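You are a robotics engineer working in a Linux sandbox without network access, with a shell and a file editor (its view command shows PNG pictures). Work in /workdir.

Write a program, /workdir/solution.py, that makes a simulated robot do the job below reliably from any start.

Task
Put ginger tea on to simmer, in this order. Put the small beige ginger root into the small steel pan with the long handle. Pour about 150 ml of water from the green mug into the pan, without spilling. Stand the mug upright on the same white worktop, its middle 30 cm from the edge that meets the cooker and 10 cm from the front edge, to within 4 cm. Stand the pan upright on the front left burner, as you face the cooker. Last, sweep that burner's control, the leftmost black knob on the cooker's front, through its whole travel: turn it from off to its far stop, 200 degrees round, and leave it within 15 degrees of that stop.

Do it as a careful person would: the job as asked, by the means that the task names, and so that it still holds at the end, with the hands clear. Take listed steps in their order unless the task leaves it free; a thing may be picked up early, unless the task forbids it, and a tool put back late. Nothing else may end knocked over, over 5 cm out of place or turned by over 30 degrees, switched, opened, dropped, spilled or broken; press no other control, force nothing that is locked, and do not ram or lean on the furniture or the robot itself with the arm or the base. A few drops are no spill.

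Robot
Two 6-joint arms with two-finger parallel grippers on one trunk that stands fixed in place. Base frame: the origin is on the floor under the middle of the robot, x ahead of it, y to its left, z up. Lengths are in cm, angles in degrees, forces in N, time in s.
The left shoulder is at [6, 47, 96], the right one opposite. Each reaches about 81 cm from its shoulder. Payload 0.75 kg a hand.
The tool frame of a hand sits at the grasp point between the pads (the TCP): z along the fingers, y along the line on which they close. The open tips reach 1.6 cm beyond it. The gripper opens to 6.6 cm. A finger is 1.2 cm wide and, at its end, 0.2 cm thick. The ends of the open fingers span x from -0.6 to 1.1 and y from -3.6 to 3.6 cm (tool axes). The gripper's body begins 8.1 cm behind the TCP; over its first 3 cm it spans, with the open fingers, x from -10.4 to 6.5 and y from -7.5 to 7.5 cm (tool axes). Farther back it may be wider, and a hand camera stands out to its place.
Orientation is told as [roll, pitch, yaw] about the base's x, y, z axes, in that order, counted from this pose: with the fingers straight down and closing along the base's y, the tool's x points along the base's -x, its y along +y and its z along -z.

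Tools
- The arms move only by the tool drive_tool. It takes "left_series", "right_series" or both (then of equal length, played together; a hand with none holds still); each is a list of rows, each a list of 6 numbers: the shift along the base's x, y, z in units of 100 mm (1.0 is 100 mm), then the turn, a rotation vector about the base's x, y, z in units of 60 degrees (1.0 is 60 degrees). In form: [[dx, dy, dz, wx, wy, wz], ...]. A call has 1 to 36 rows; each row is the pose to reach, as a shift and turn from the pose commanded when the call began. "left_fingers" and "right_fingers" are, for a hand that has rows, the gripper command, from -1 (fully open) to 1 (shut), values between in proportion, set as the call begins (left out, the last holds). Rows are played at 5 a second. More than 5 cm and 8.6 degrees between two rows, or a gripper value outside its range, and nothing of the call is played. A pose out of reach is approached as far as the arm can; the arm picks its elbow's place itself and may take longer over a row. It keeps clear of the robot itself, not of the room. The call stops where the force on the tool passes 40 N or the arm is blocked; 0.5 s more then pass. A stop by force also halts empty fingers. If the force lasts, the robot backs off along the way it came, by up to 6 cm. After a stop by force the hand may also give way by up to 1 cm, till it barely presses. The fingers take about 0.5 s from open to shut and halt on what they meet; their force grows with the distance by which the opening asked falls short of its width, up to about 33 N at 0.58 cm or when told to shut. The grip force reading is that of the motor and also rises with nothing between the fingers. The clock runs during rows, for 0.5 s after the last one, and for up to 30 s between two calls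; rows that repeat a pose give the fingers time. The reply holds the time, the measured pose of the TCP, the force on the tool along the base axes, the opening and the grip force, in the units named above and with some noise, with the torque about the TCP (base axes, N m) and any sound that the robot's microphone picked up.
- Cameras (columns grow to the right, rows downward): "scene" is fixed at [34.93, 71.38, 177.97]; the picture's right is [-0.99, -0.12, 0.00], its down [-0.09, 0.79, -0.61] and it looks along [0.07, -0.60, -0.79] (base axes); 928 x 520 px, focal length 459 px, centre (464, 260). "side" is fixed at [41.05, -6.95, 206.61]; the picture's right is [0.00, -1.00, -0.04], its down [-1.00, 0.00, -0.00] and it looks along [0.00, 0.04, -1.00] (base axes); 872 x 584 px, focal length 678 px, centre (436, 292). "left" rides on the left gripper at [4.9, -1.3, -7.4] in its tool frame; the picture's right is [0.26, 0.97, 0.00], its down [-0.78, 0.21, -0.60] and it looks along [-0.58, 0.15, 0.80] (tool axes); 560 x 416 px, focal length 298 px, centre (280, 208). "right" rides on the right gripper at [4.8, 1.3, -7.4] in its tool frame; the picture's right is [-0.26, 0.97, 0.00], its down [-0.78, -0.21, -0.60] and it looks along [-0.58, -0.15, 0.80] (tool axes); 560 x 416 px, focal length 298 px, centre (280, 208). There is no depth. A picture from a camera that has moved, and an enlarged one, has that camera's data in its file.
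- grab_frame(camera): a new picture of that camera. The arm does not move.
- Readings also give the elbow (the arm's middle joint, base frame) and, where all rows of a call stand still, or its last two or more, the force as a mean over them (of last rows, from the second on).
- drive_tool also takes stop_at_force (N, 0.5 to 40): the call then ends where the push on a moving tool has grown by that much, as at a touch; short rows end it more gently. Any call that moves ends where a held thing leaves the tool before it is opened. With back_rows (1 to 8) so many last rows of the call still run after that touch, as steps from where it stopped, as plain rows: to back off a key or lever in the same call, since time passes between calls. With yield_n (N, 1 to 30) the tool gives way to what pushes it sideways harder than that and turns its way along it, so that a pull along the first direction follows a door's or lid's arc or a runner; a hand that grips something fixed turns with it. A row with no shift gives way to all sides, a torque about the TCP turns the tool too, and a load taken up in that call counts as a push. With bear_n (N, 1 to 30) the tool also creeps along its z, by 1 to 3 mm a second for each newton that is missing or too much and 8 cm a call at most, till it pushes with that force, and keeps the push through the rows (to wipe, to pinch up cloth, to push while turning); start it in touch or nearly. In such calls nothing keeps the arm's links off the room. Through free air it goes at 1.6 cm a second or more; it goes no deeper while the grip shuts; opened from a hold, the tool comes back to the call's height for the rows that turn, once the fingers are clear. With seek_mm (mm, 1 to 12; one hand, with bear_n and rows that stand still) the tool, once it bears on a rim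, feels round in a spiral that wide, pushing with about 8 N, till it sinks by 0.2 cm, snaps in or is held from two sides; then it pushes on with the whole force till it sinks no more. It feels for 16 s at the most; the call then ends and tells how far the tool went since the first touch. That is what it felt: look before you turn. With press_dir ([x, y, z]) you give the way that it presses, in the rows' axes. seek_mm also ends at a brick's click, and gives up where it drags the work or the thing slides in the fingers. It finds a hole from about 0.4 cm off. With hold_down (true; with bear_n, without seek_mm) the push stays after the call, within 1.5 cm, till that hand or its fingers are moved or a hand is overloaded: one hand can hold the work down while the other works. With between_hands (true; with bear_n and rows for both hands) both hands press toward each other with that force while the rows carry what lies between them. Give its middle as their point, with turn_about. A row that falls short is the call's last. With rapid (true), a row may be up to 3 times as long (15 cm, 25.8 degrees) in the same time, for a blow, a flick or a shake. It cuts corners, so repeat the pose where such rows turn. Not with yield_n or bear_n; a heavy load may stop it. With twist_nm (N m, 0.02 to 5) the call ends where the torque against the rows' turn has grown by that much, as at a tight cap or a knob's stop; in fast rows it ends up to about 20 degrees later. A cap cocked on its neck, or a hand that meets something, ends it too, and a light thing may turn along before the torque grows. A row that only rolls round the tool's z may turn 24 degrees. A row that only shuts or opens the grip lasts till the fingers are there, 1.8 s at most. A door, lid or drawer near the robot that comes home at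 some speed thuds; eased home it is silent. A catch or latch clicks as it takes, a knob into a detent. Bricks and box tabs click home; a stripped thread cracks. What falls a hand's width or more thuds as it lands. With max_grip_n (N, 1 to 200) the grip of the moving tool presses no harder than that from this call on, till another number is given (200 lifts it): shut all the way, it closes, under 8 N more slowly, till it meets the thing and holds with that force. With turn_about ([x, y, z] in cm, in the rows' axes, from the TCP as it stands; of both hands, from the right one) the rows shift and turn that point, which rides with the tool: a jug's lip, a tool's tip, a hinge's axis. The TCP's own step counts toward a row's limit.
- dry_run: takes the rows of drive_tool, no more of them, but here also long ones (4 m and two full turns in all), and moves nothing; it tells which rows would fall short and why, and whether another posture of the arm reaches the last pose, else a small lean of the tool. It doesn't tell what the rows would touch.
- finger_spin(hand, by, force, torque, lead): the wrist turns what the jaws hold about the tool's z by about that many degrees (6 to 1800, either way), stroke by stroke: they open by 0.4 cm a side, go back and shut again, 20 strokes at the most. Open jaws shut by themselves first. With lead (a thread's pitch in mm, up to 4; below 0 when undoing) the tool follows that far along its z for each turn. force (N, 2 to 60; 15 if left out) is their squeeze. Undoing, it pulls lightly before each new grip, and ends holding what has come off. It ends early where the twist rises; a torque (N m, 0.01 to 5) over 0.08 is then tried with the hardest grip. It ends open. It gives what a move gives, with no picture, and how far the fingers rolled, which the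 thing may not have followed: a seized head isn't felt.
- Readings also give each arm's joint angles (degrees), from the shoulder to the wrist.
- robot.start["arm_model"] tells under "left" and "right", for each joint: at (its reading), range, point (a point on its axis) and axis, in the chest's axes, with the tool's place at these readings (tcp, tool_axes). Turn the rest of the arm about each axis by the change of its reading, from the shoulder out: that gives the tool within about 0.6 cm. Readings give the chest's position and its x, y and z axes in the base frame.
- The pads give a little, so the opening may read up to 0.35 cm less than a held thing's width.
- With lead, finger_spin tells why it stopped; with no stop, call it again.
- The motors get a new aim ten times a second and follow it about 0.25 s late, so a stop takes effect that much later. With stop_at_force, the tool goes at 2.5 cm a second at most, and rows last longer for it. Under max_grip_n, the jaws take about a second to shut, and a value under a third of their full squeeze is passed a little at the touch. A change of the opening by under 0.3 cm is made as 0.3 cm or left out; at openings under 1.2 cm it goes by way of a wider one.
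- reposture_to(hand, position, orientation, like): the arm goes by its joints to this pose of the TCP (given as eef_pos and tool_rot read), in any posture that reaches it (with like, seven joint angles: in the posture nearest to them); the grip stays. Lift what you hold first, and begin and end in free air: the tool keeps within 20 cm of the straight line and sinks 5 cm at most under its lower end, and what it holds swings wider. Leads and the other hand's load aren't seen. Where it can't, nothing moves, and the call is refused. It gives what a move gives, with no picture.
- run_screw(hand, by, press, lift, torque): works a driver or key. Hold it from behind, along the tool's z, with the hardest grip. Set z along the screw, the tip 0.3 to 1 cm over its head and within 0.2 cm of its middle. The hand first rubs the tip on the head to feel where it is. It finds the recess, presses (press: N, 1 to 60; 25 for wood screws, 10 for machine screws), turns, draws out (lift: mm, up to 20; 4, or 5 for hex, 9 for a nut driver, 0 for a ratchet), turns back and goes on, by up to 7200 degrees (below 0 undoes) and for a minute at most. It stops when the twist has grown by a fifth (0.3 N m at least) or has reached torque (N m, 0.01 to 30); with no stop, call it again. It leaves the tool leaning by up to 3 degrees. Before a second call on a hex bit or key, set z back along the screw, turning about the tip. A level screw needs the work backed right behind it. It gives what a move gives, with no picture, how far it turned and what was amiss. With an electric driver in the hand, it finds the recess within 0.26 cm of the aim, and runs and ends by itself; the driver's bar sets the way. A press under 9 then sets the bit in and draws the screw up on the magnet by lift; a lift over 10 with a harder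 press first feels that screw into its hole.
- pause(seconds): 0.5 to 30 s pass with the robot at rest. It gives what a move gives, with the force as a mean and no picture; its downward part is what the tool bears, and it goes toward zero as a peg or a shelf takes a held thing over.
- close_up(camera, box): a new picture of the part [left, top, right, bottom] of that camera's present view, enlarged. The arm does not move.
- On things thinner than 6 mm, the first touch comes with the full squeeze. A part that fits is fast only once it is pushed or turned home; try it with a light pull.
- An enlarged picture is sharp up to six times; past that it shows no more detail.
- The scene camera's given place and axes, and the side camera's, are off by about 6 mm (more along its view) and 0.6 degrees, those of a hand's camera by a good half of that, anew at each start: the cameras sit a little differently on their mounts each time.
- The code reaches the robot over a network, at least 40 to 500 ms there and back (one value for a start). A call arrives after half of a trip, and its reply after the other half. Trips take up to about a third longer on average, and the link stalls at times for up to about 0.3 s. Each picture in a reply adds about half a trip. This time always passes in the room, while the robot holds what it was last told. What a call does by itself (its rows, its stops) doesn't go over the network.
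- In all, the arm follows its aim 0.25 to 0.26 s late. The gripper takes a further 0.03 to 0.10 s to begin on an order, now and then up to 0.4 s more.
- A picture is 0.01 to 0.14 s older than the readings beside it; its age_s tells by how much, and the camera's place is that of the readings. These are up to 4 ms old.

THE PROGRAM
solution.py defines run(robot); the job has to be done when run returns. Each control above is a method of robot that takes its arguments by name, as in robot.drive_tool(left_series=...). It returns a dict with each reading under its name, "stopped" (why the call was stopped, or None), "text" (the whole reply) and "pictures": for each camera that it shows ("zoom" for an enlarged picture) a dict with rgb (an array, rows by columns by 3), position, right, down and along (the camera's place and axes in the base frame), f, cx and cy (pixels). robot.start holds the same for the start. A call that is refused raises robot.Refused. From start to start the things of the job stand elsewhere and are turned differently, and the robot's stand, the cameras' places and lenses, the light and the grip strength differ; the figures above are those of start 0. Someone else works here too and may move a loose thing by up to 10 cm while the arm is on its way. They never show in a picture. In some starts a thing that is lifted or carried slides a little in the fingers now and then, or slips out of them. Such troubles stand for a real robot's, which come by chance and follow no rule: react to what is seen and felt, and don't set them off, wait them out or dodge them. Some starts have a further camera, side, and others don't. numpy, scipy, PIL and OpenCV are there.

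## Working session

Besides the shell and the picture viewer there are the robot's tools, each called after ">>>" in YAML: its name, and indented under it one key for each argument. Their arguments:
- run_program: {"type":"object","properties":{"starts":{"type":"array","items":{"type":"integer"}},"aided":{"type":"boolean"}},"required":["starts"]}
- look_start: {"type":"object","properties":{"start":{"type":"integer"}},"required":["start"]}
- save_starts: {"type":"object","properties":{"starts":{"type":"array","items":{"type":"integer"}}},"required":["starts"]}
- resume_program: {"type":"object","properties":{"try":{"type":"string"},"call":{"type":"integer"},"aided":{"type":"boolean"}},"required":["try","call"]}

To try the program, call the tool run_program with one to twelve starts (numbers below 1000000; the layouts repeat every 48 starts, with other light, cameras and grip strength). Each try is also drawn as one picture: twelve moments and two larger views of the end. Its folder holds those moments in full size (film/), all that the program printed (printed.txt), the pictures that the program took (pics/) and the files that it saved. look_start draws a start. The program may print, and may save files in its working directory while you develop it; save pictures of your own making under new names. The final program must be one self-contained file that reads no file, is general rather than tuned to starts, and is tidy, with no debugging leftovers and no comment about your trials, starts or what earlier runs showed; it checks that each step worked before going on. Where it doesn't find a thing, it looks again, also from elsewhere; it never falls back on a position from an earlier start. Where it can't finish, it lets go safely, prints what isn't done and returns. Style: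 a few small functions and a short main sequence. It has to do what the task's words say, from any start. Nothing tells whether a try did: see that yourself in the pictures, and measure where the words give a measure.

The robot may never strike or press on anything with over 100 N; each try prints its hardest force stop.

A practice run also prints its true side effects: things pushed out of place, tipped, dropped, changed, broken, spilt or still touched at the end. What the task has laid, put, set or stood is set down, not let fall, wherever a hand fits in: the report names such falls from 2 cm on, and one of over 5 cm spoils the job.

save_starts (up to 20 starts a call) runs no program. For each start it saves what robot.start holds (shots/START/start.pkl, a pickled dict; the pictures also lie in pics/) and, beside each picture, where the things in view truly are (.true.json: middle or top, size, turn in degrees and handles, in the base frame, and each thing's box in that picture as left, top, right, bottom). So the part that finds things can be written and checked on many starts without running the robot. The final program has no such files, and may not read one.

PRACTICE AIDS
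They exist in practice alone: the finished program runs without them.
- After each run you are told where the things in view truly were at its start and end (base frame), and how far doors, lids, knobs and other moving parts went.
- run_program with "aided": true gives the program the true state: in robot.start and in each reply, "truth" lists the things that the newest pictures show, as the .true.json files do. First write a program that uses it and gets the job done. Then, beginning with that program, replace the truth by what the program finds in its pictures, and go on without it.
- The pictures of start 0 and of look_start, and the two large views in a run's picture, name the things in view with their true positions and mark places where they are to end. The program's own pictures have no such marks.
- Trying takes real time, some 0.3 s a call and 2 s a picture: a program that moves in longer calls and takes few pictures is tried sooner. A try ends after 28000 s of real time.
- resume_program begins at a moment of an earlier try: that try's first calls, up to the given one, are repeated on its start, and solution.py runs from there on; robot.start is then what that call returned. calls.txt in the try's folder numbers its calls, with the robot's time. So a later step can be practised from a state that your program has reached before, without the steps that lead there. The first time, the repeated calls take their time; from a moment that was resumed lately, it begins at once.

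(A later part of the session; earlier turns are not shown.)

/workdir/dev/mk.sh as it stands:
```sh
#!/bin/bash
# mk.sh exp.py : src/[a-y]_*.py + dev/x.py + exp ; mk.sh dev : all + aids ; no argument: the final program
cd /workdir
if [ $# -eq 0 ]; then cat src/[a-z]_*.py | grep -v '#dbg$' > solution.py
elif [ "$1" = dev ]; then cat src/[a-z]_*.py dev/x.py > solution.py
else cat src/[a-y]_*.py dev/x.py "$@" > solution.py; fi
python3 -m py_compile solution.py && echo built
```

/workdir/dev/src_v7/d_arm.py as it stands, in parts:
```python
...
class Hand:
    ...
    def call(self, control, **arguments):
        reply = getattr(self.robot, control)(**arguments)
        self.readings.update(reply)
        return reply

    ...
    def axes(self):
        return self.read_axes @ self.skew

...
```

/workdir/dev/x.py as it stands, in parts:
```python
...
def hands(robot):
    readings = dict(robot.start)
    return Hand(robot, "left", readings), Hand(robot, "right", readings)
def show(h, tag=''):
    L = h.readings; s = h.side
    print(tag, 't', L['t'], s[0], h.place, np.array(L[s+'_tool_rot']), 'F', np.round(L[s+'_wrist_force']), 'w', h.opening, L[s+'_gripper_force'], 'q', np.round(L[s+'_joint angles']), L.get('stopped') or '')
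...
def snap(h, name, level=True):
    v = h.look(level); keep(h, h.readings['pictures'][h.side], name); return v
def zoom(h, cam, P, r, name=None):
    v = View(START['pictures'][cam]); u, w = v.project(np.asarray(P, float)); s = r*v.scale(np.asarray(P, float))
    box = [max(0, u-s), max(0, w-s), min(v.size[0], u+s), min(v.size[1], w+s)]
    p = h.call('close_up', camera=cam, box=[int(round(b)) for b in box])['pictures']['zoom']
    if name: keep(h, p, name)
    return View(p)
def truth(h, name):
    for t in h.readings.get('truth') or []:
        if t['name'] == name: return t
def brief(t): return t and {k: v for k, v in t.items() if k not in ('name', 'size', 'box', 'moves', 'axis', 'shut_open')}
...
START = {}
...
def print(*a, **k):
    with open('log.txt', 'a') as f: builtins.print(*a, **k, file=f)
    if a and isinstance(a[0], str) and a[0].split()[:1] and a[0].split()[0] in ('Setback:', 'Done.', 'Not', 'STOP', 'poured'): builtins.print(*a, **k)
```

```bash
cd /workdir && sed -n 108,133p runs/103_start38424/calls.txt | tr '\n' ';'; echo; ls runs/103_start38424/film; python3 - <<'E'
import cv2, numpy as np
r='/workdir/runs/103_start38424/pics/'
a=[cv2.resize(cv2.imread(r+n+'.png'),(560,416)) for n in ('143_right','147_right','162_zoom')]
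b=[cv2.resize(cv2.imread(r+n+'.png'),(560,416)) for n in ('164_zoom','167_left','170_left')]
cv2.imwrite('/workdir/dev/o70.png',np.vstack([np.hstack(a),np.hstack(b)]))
E
cat dev/x.py | head -80
```

```text
108 160.1 s close_up;109 162.5 s reposture_to;110 163.5 s drive_tool;111 165.0 s reposture_to;112 165.9 s drive_tool;113 167.4 s reposture_to;114 168.3 s drive_tool;115 168.4 s grab_frame;116 170.5 s reposture_to;117 171.4 s drive_tool;118 171.5 s grab_frame;119 175.8 s drive_tool;120 177.2 s drive_tool;121 178.4 s drive_tool;122 178.4 s grab_frame;123 179.6 s drive_tool;124 181.8 s drive_tool;125 182.8 s drive_tool;126 184.3 s drive_tool;127 186.9 s drive_tool;128 189.0 s drive_tool;129 191.6 s drive_tool;130 194.2 s drive_tool;131 195.8 s drive_tool;132 198.1 s reposture_to;133 199.1 s drive_tool;
00_0s.png
01_14s.png
02_29s.png
03_54s.png
04_79s.png
05_100s.png
06_128s.png
07_152s.png
08_192s.png
09_231s.png
10_255s.png
11_293s.png


# ---- development aids
import pickle
from PIL import Image
np.set_printoptions(precision=2, suppress=True, linewidth=200)
def hands(robot):
    readings = dict(robot.start)
    return Hand(robot, "left", readings), Hand(robot, "right", readings)
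def show(h, tag=''):
    L = h.readings; s = h.side
    print(tag, 't', L['t'], s[0], h.place, np.array(L[s+'_tool_rot']), 'F', np.round(L[s+'_wrist_force']), 'w', h.opening, L[s+'_gripper_force'], 'q', np.round(L[s+'_joint angles']), L.get('stopped') or '')
def keep(h, pic, name):
    pickle.dump({'pic': pic, 'state': {k: v for k, v in h.readings.items() if k not in ('pictures', 'arm_model')}, 'skew': h.skew}, open(name+'.pkl', 'wb'))
    Image.fromarray(np.asarray(pic['rgb'])).save(name+'.png')
def snap(h, name, level=True):
    v = h.look(level); keep(h, h.readings['pictures'][h.side], name); return v
def zoom(h, cam, P, r, name=None):
    v = View(START['pictures'][cam]); u, w = v.project(np.asarray(P, float)); s = r*v.scale(np.asarray(P, float))
    box = [max(0, u-s), max(0, w-s), min(v.size[0], u+s), min(v.size[1], w+s)]
    p = h.call('close_up', camera=cam, box=[int(round(b)) for b in box])['pictures']['zoom']
    if name: keep(h, p, name)
    return View(p)
def truth(h, name):
    for t in h.readings.get('truth') or []:
        if t['name'] == name: return t
def brief(t): return t and {k: v for k, v in t.items() if k not in ('name', 'size', 'box', 'moves', 'axis', 'shut_open')}
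def true_corner(h): k = truth(h, 'front left ring')['top']; return np.array([k[0]-15.5, k[1]+17.5, 91.4])
def true_mug(h):
    t = truth(h, 'mug'); return np.r_[np.array(t['centre'][:2])-1.9*heading(t['yaw'])[:2], t['foot_top_z'][0], t['yaw'], 0, 0]
def true_pan(h):
    t = truth(h, 'milk pan'); return np.r_[np.array(t['handles'][0][:2])-16.0*heading(t['yaw'])[:2], t['foot_top_z'][0], t['yaw'], 0, 0]
START = {}
_call = Hand.call
COUNT = [0]
def _logged(self, control, **arguments):
    reply = _call(self, control, **arguments); COUNT[0] += 1
    for cam, pic in reply.get('pictures', {}).items():
        state = {k: v for k, v in self.readings.items() if k not in ('pictures', 'arm_model', 'text')}
        pickle.dump({'pic': pic, 'state': state, 'skew': self.skew, 'cam': cam}, open(f'p{COUNT[0]:03d}.pkl', 'wb'))
    return reply
Hand.call = _logged
def true_knob(h):
    t = truth(h, 'front left knob'); return t and ('true', t['now'])
def true_tilt(h, thing):
    if 'truth' not in h.readings: return ''
    zoom(h, 'scene', h.place+4*h.axes[:, 2], 17); t = truth(h, {'pan': 'milk pan', 'ginger': 'ginger root'}.get(thing.name, thing.name))
    return t and ('true', t['tilt'], t['foot_top_z'][0])
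def true_edge(h, course):
    t = truth(h, 'mug'); p = truth(h, 'milk pan')
    if not (t and p): return None
    a = turn(-heading(course)*t['tilt']) @ turn(Z*(course+180))
    return turn(-Z*course) @ (np.array(t['centre'])-a@[1.9, MUG_RADIUS, 4.75]-true_pan(h)[:3])

def true_error(h, mug, pan):
    t = truth(h, 'mug'); p = truth(h, 'milk pan')
    if not (t and p): return None
    c = bearing(pan[:3]-SHOULDERS['left'])-12; a = axes_of(mug)
    low = mug[:3]+MUG_RADIUS*a@unit(-a[2]*[1, 1, 0])
    return 'err', (turn(-Z*c) @ (mug[:3]+a@[1.9, 0, 4.75]-pan[:3]-np.array(t['centre'])+true_pan(h)[:3])).round(1), 'edge', (turn(-Z*c) @ (low-pan[:3])).round(1)
import builtins
def print(*a, **k):
    with open('log.txt', 'a') as f: builtins.print(*a, **k, file=f)
    if a and isinstance(a[0], str) and a[0].split()[:1] and a[0].split()[0] in ('Setback:', 'Done.', 'Not', 'STOP', 'poured'): builtins.print(*a, **k)
```

View /workdir/dev/o70.png

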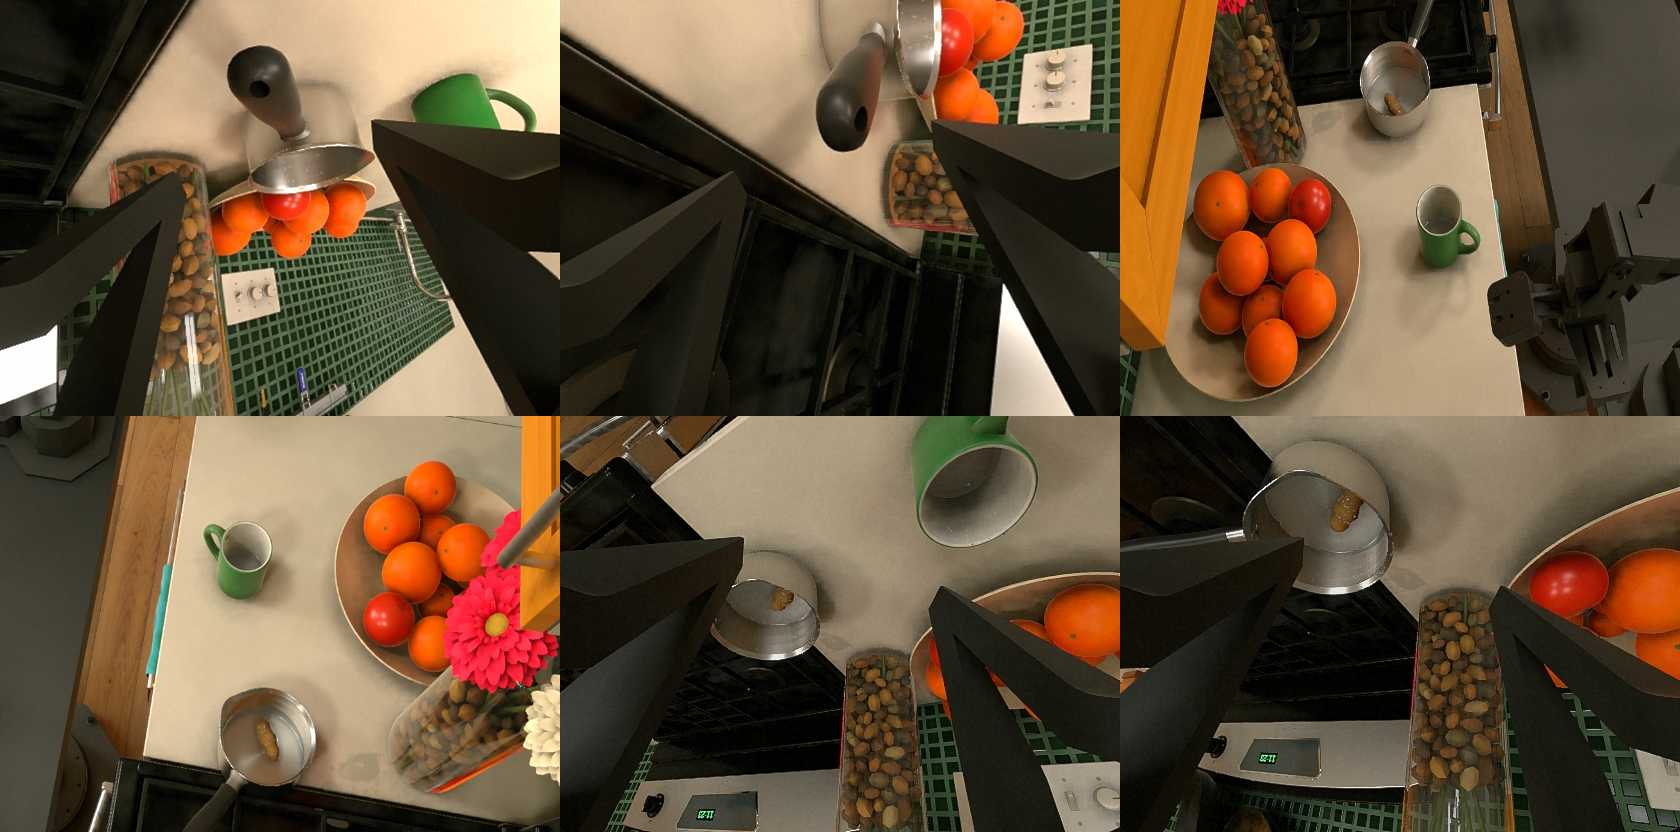

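```bash
cd /workdir && cat > dev/e47.py <<'E'

def run(robot):
    START.update(robot.start)
    import builtins
    left, right = hands(robot)
    show(right, 'start'); print(robot.start['text'][:900])
    v = snap(right, 'r0', level=False)
    for cam in ('scene', 'side'):
        try:
            p = right.call('grab_frame', camera=cam)['pictures'][cam]; START['pictures'] = {cam: p}
            zoom(right, cam, right.place + 6 * right.axes[:, 2], 17, cam + '0')
            print(brief(truth(right, 'milk pan')))
        except Exception as e: print(e)
E
dev/mk.sh dev/e47.py
```

```text
built
```

>>> resume_program:
  try: "103_start38424"
  call: 127
  aided: true

```text
start 38424: the program ran to its end; ended at 188 s after 5 calls; force stops 0; side effects: milk pan is still touched; picture: runs/104_start38424/film.png
truly, at the start (base frame, cm): ginger root middle [33.2, -3.3, 92.4], turned -86.0 degrees; milk pan middle [51.9, 1.9, 96.3], turned -125.0 degrees; mug middle [38.4, 12.9, 96.1], turned 150.0 degrees; left worktop top [44.0, 23.0, 91.4], turned -90.0 degrees; front left ring top [46.5, -26.5, 94.6], turned -90.0 degrees; front left knob middle [26.8, -22.9, 85.3], turned to 0.0 degrees (shut 0.0, open 200.0); back left knob middle [26.8, -34.0, 85.3], turned to 0.0 degrees (shut 0.0, open 200.0); back right knob middle [26.8, -60.0, 85.3], turned to 0.0 degrees (shut 0.0, open 200.0); burner cap middle [46.5, -26.5, 92.7], turned -90.0 degrees; burner cap middle [46.5, -67.5, 92.7], turned -90.0 degrees; left hob grate middle [58.2, -29.4, 92.7], turned -90.0 degrees; right hob grate middle [58.2, -64.6, 92.7], turned -90.0 degrees; front right knob middle [26.8, -71.1, 85.3], turned to 0.0 degrees (shut 0.0, open 200.0); orange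 middle [64.9, 29.8, 98.0], turned -54.0 degrees; orange middle [70.2, 35.9, 99.2], turned -110.0 degrees
truly, at the end (base frame, cm): ginger root middle [54.7, 8.9, 93.0], turned -35.0 degrees; milk pan middle [51.1, 2.4, 96.5], turned -123.0 degrees; mug middle [41.0, 21.7, 96.1], turned 151.0 degrees; left worktop top [44.0, 23.0, 91.4], turned -90.0 degrees; front left ring top [46.5, -26.5, 94.6], turned -90.0 degrees; front left knob middle [26.8, -22.9, 85.3], turned to 0.0 degrees (shut 0.0, open 200.0); burner cap middle [46.5, -26.5, 92.7], turned -90.0 degrees; apple middle [65.5, 15.2, 97.5], turned -104.0 degrees; left hob grate middle [58.2, -29.4, 92.7], turned -90.0 degrees; tall glass vase middle [74.5, -0.2, 110.6], turned -90.0 degrees; orange middle [72.4, 12.7, 97.7], turned -91.0 degrees; burner cap middle [71.5, -26.5, 92.7], turned -90.0 degrees; orange middle [68.3, 22.4, 98.3], turned -51.0 degrees; back left knob middle [26.8, -34.0, 85.3], turned to 0.0 degrees (shut 0.0, open 200.0); utensil drawer middle [52.4, 23.4, 77.4], slid to 0.0 (shut 0.0, open 40.0); mandarin middle [73.6, 20.6, 94.4], turned -99.0 degrees
truly, parts that move: front left knob turns from 0 (shut) to 200 (open) degrees: 0 at the start, 0 to 0 on the way, 0 at the end; back left knob turns from 0 (shut) to 200 (open) degrees: 0 at the start, 0 to 0 on the way, 0 at the end; back right knob turns from 0 (shut) to 200 (open) degrees: 0 at the start, 0 to 0 on the way, 0 at the end; front right knob turns from 0 (shut) to 200 (open) degrees: 0 at the start, 0 to 0 on the way, 0 at the end; utensil drawer slides from 0 (shut) to 400 (open) mm: 0 at the start, 0 to 0 on the way, 0 at the end
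```

>>> resume_program:
  try: "103_start38424"
  call: 129
  aided: true

```text
start 38424: the program ran to its end; ended at 193 s after 5 calls; force stops 0; side effects: milk pan is still touched; picture: runs/105_start38424/film.png
truly, at the start (base frame, cm): ginger root middle [33.2, -3.3, 92.4], turned -86.0 degrees; milk pan middle [51.9, 1.9, 96.3], turned -125.0 degrees; mug middle [38.4, 12.9, 96.1], turned 150.0 degrees; left worktop top [44.0, 23.0, 91.4], turned -90.0 degrees; front left ring top [46.5, -26.5, 94.6], turned -90.0 degrees; front left knob middle [26.8, -22.9, 85.3], turned to 0.0 degrees (shut 0.0, open 200.0); back left knob middle [26.8, -34.0, 85.3], turned to 0.0 degrees (shut 0.0, open 200.0); back right knob middle [26.8, -60.0, 85.3], turned to 0.0 degrees (shut 0.0, open 200.0); burner cap middle [46.5, -26.5, 92.7], turned -90.0 degrees; burner cap middle [46.5, -67.5, 92.7], turned -90.0 degrees; left hob grate middle [58.2, -29.4, 92.7], turned -90.0 degrees; right hob grate middle [58.2, -64.6, 92.7], turned -90.0 degrees; front right knob middle [26.8, -71.1, 85.3], turned to 0.0 degrees (shut 0.0, open 200.0); orange middle [64.9, 29.8, 98.0], turned -54.0 degrees; orange middle [70.2, 35.9, 99.2], turned -110.0 degrees
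truly, at the end (base frame, cm): ginger root middle [52.7, 5.5, 103.2], turned -35.0 degrees; milk pan middle [49.2, -0.7, 108.0], turned -124.0 degrees; mug middle [41.0, 21.7, 96.1], turned 151.0 degrees; left worktop top [44.0, 23.0, 91.4], turned -90.0 degrees; front left ring top [46.5, -26.5, 94.6], turned -90.0 degrees; front left knob middle [26.8, -22.9, 85.3], turned to 0.0 degrees (shut 0.0, open 200.0); burner cap middle [46.5, -26.5, 92.7], turned -90.0 degrees; pink gerbera middle [71.2, -1.4, 115.6], turned -90.0 degrees; tall glass vase middle [74.5, -0.2, 110.6], turned -90.0 degrees; left hob grate middle [58.2, -29.4, 92.7], turned -90.0 degrees; apple middle [65.5, 15.2, 97.5], turned -104.0 degrees; pink gerbera middle [71.4, 3.8, 115.3], turned -90.0 degrees; cream gerbera middle [73.7, -4.9, 115.6], turned -90.0 degrees; burner cap middle [71.5, -26.5, 92.7], turned -90.0 degrees; orange middle [72.4, 12.7, 97.7], turned -91.0 degrees; back left knob middle [26.8, -34.0, 85.3], turned to 0.0 degrees (shut 0.0, open 200.0)
truly, parts that move: front left knob turns from 0 (shut) to 200 (open) degrees: 0 at the start, 0 to 0 on the way, 0 at the end; back left knob turns from 0 (shut) to 200 (open) degrees: 0 at the start, 0 to 0 on the way, 0 at the end; back right knob turns from 0 (shut) to 200 (open) degrees: 0 at the start, 0 to 0 on the way, 0 at the end; front right knob turns from 0 (shut) to 200 (open) degrees: 0 at the start, 0 to 0 on the way, 0 at the end; utensil drawer slides from 0 (shut) to 400 (open) mm: 0 at the start, 0 to 0 on the way, 0 at the end
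```

>>> resume_program:
  try: "103_start38424"
  call: 130
  aided: true

```text
start 38424: the program ran to its end; ended at 198 s after 5 calls; force stops 0; side effects: milk pan is still touched; picture: runs/106_start38424/film.png
truly, at the start (base frame, cm): ginger root middle [33.2, -3.3, 92.4], turned -86.0 degrees; milk pan middle [51.9, 1.9, 96.3], turned -125.0 degrees; mug middle [38.4, 12.9, 96.1], turned 150.0 degrees; left worktop top [44.0, 23.0, 91.4], turned -90.0 degrees; front left ring top [46.5, -26.5, 94.6], turned -90.0 degrees; front left knob middle [26.8, -22.9, 85.3], turned to 0.0 degrees (shut 0.0, open 200.0); back left knob middle [26.8, -34.0, 85.3], turned to 0.0 degrees (shut 0.0, open 200.0); back right knob middle [26.8, -60.0, 85.3], turned to 0.0 degrees (shut 0.0, open 200.0); burner cap middle [46.5, -26.5, 92.7], turned -90.0 degrees; burner cap middle [46.5, -67.5, 92.7], turned -90.0 degrees; left hob grate middle [58.2, -29.4, 92.7], turned -90.0 degrees; right hob grate middle [58.2, -64.6, 92.7], turned -90.0 degrees; front right knob middle [26.8, -71.1, 85.3], turned to 0.0 degrees (shut 0.0, open 200.0); orange middle [64.9, 29.8, 98.0], turned -54.0 degrees; orange middle [70.2, 35.9, 99.2], turned -110.0 degrees
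truly, at the end (base frame, cm): ginger root middle [44.9, -26.0, 106.8], turned -34.0 degrees; milk pan middle [41.2, -32.6, 111.2], turned -123.0 degrees; mug middle [41.0, 21.7, 96.1], turned 151.0 degrees; left worktop top [44.0, 23.0, 91.4], turned -90.0 degrees; front left ring top [46.5, -26.5, 94.6], turned -90.0 degrees; front left knob middle [26.8, -22.9, 85.3], turned to 0.0 degrees (shut 0.0, open 200.0); burner cap middle [46.5, -26.5, 92.7], turned -90.0 degrees; left hob grate middle [58.2, -29.4, 92.7], turned -90.0 degrees; back left knob middle [26.8, -34.0, 85.3], turned to 0.0 degrees (shut 0.0, open 200.0); burner cap middle [46.5, -67.5, 92.7], turned -90.0 degrees; back right knob middle [26.8, -60.0, 85.3], turned to 0.0 degrees (shut 0.0, open 200.0); right hob grate middle [58.2, -64.6, 92.7], turned -90.0 degrees; front right knob middle [26.8, -71.1, 85.3], turned to 0.0 degrees (shut 0.0, open 200.0); burner cap middle [71.5, -26.5, 92.7], turned -90.0 degrees; orange middle [64.9, 29.8, 98.0], turned -54.0 degrees
truly, parts that move: front left knob turns from 0 (shut) to 200 (open) degrees: 0 at the start, 0 to 0 on the way, 0 at the end; back left knob turns from 0 (shut) to 200 (open) degrees: 0 at the start, 0 to 0 on the way, 0 at the end; back right knob turns from 0 (shut) to 200 (open) degrees: 0 at the start, 0 to 0 on the way, 0 at the end; front right knob turns from 0 (shut) to 200 (open) degrees: 0 at the start, 0 to 0 on the way, 0 at the end; utensil drawer slides from 0 (shut) to 400 (open) mm: 0 at the start, 0 to 0 on the way, 0 at the end
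```

```bash
cd /workdir && for r in 104 105 106; do cat runs/${r}_start38424/log.txt; echo; done; python3 - <<'E'
import cv2, numpy as np
rows=[]
for r in (104,105,106):
    d=f'/workdir/runs/{r}_start38424/'
    rows.append(np.hstack([cv2.resize(cv2.imread(d+'r0.png'),(560,416))]+[cv2.resize(cv2.imread(d+n+'.png'),(416,416)) for n in ('scene0','side0')]))
cv2.imwrite('/workdir/dev/o70.png',np.vstack(rows))
E
```

```text
start t 186.9 r [46.24 -5.43 99.48] [ 62.   -4.4 -30. ] F [-4. -6.  2.] w 2.46 24.7 q [ 41.  17.   0. 102.  88.  15. -10.] 
t: 186.9
left_eef_pos: [27.72, 47.07, 115.98]
left_tool_rot: [-1.4, 1.4, -0.8]
left_wrist_force: [5.0, -0.4, 1.6]
left_mean force: [4.7, -0.37, 1.33]
left_ft_torque: [-0.02, -0.14, 0.0]
left_grip_width: 6.59
left_gripper_force: 0.0
left_joint angles: [-1.4, -22.7, 0.0, 93.3, 1.4, 110.9, -1.8]
left_elbow: [-0.1, 46.8, 126.0]
right_eef_pos: [46.24, -5.43, 99.48]
right_tool_rot: [62.0, -4.4, -30.0]
right_wrist_force: [-4.3, -6.5, 2.1]
right_mean force: [-5.39, -7.88, 1.61]
right_ft_torque: [0.95, -0.33, 0.32]
right_grip_width: 2.46
right_gripper_force: 24.7
right_joint angles: [40.9, 16.7, 0.0, 101.6, 87.6, 14.8, -10.5]
right_elbow: [16.81, -37.6, 123.0]
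right joints allow a turn about the tool's z of: [190.0, -160.0]
chest position: [-0.02, -0.02, 95.99]
chest axes: [[1.0, 0.0, 0.0001], [0.0, 1.0, 0.0001], [-0.0001, -0.0001, 1.0]]
{'centre': [51.1, 2.4, 96.5], 'yaw': -123.0, 'tilt': 1, 'foot_top_z': [91.4, 101.6], 'handles': [[46.8, -4.9, 99.3]]}
{'centre': [51.1, 2.4, 96.5], 'yaw': -123.0, 'tilt': 1, 'foot_top_z': [91.4, 101.7], 'handles': [[46.8, -4.9, 99.3]]}

start t 191.6 r [ 44.41  -8.28 112.43] [ 70.9  -4.1 -30.5] F [13. 12. -6.] w 2.27 24.3 q [ 39.   2.   0. 101.  70.  20.  10.] 
t: 191.6
left_eef_pos: [27.69, 47.07, 116.0]
left_tool_rot: [-1.4, 1.4, -0.8]
left_wrist_force: [4.4, -0.3, 1.4]
left_ft_torque: [-0.05, -0.16, -0.02]
left_grip_width: 6.59
left_gripper_force: 0.1
left_joint angles: [-1.4, -22.7, 0.0, 93.3, 1.4, 110.9, -1.8]
left_elbow: [-0.09, 46.81, 126.0]
right_eef_pos: [44.41, -8.28, 112.43]
right_tool_rot: [70.9, -4.1, -30.5]
right_wrist_force: [13.4, 11.7, -5.7]
right_ft_torque: [-0.67, 0.47, 0.2]
right_grip_width: 2.27
right_gripper_force: 24.3
right_joint angles: [38.6, 2.3, 0.0, 100.8, 69.9, 19.6, 10.2]
right_elbow: [11.59, -42.48, 125.69]
right joints allow a turn about the tool's z of: [160.0, -180.0]
chest position: [0.0, -0.01, 95.99]
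chest axes: [[1.0, 0.0, -0.0001], [0.0, 1.0, 0.0], [0.0001, 0.0, 1.0]]
{'centre': [49.2, -0.7, 108.0], 'yaw': -124.0, 'tilt': 11, 'foot_top_z': [100.3, 115.6], 'handles': [[45.2, -7.5, 112.2]]}
{'centre': [49.2, -0.7, 108.0], 'yaw': -124.0, 'tilt': 11, 'foot_top_z': [100.3, 115.6], 'handles': [[45.2, -7.5, 112.2]]}

start t 196.6 r [ 36.06 -40.56 114.97] [ 75.9  -4.2 -33. ] F [ 4.  2. -4.] w 2.31 24.3 q [-27. -26.   0. 127.  78.  80. -13.] 
t: 196.6
left_eef_pos: [27.67, 47.08, 116.02]
left_tool_rot: [-1.4, 1.3, -0.8]
left_wrist_force: [3.9, -0.2, 1.2]
left_ft_torque: [-0.05, -0.13, -0.02]
left_grip_width: 6.59
left_gripper_force: 0.1
left_joint angles: [-1.4, -22.8, 0.0, 93.3, 1.4, 110.9, -1.8]
left_elbow: [-0.09, 46.81, 126.0]
right_eef_pos: [36.06, -40.56, 114.97]
right_tool_rot: [75.9, -4.2, -33.0]
right_wrist_force: [3.8, 1.8, -3.7]
right_ft_torque: [-0.7, 0.37, -0.39]
right_grip_width: 2.31
right_gripper_force: 24.3
right_joint angles: [-26.6, -26.3, 0.0, 127.3, 77.5, 80.2, -13.4]
right_elbow: [-1.11, -43.38, 125.49]
right joints allow a turn about the tool's z of: [180.0, -160.0]
chest position: [0.0, -0.01, 95.99]
chest axes: [[1.0, 0.0, -0.0001], [0.0, 1.0, 0.0001], [0.0001, -0.0001, 1.0]]
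{'centre': [41.2, -32.6, 111.2], 'yaw': -123.0, 'tilt': 7, 'foot_top_z': [104.3, 118.1], 'handles': [[36.9, -39.5, 114.9]]}
{'centre': [41.2, -32.6, 111.2], 'yaw': -123.0, 'tilt': 7, 'foot_top_z': [104.3, 118.1], 'handles': [[36.9, -39.5, 114.8]]}
```

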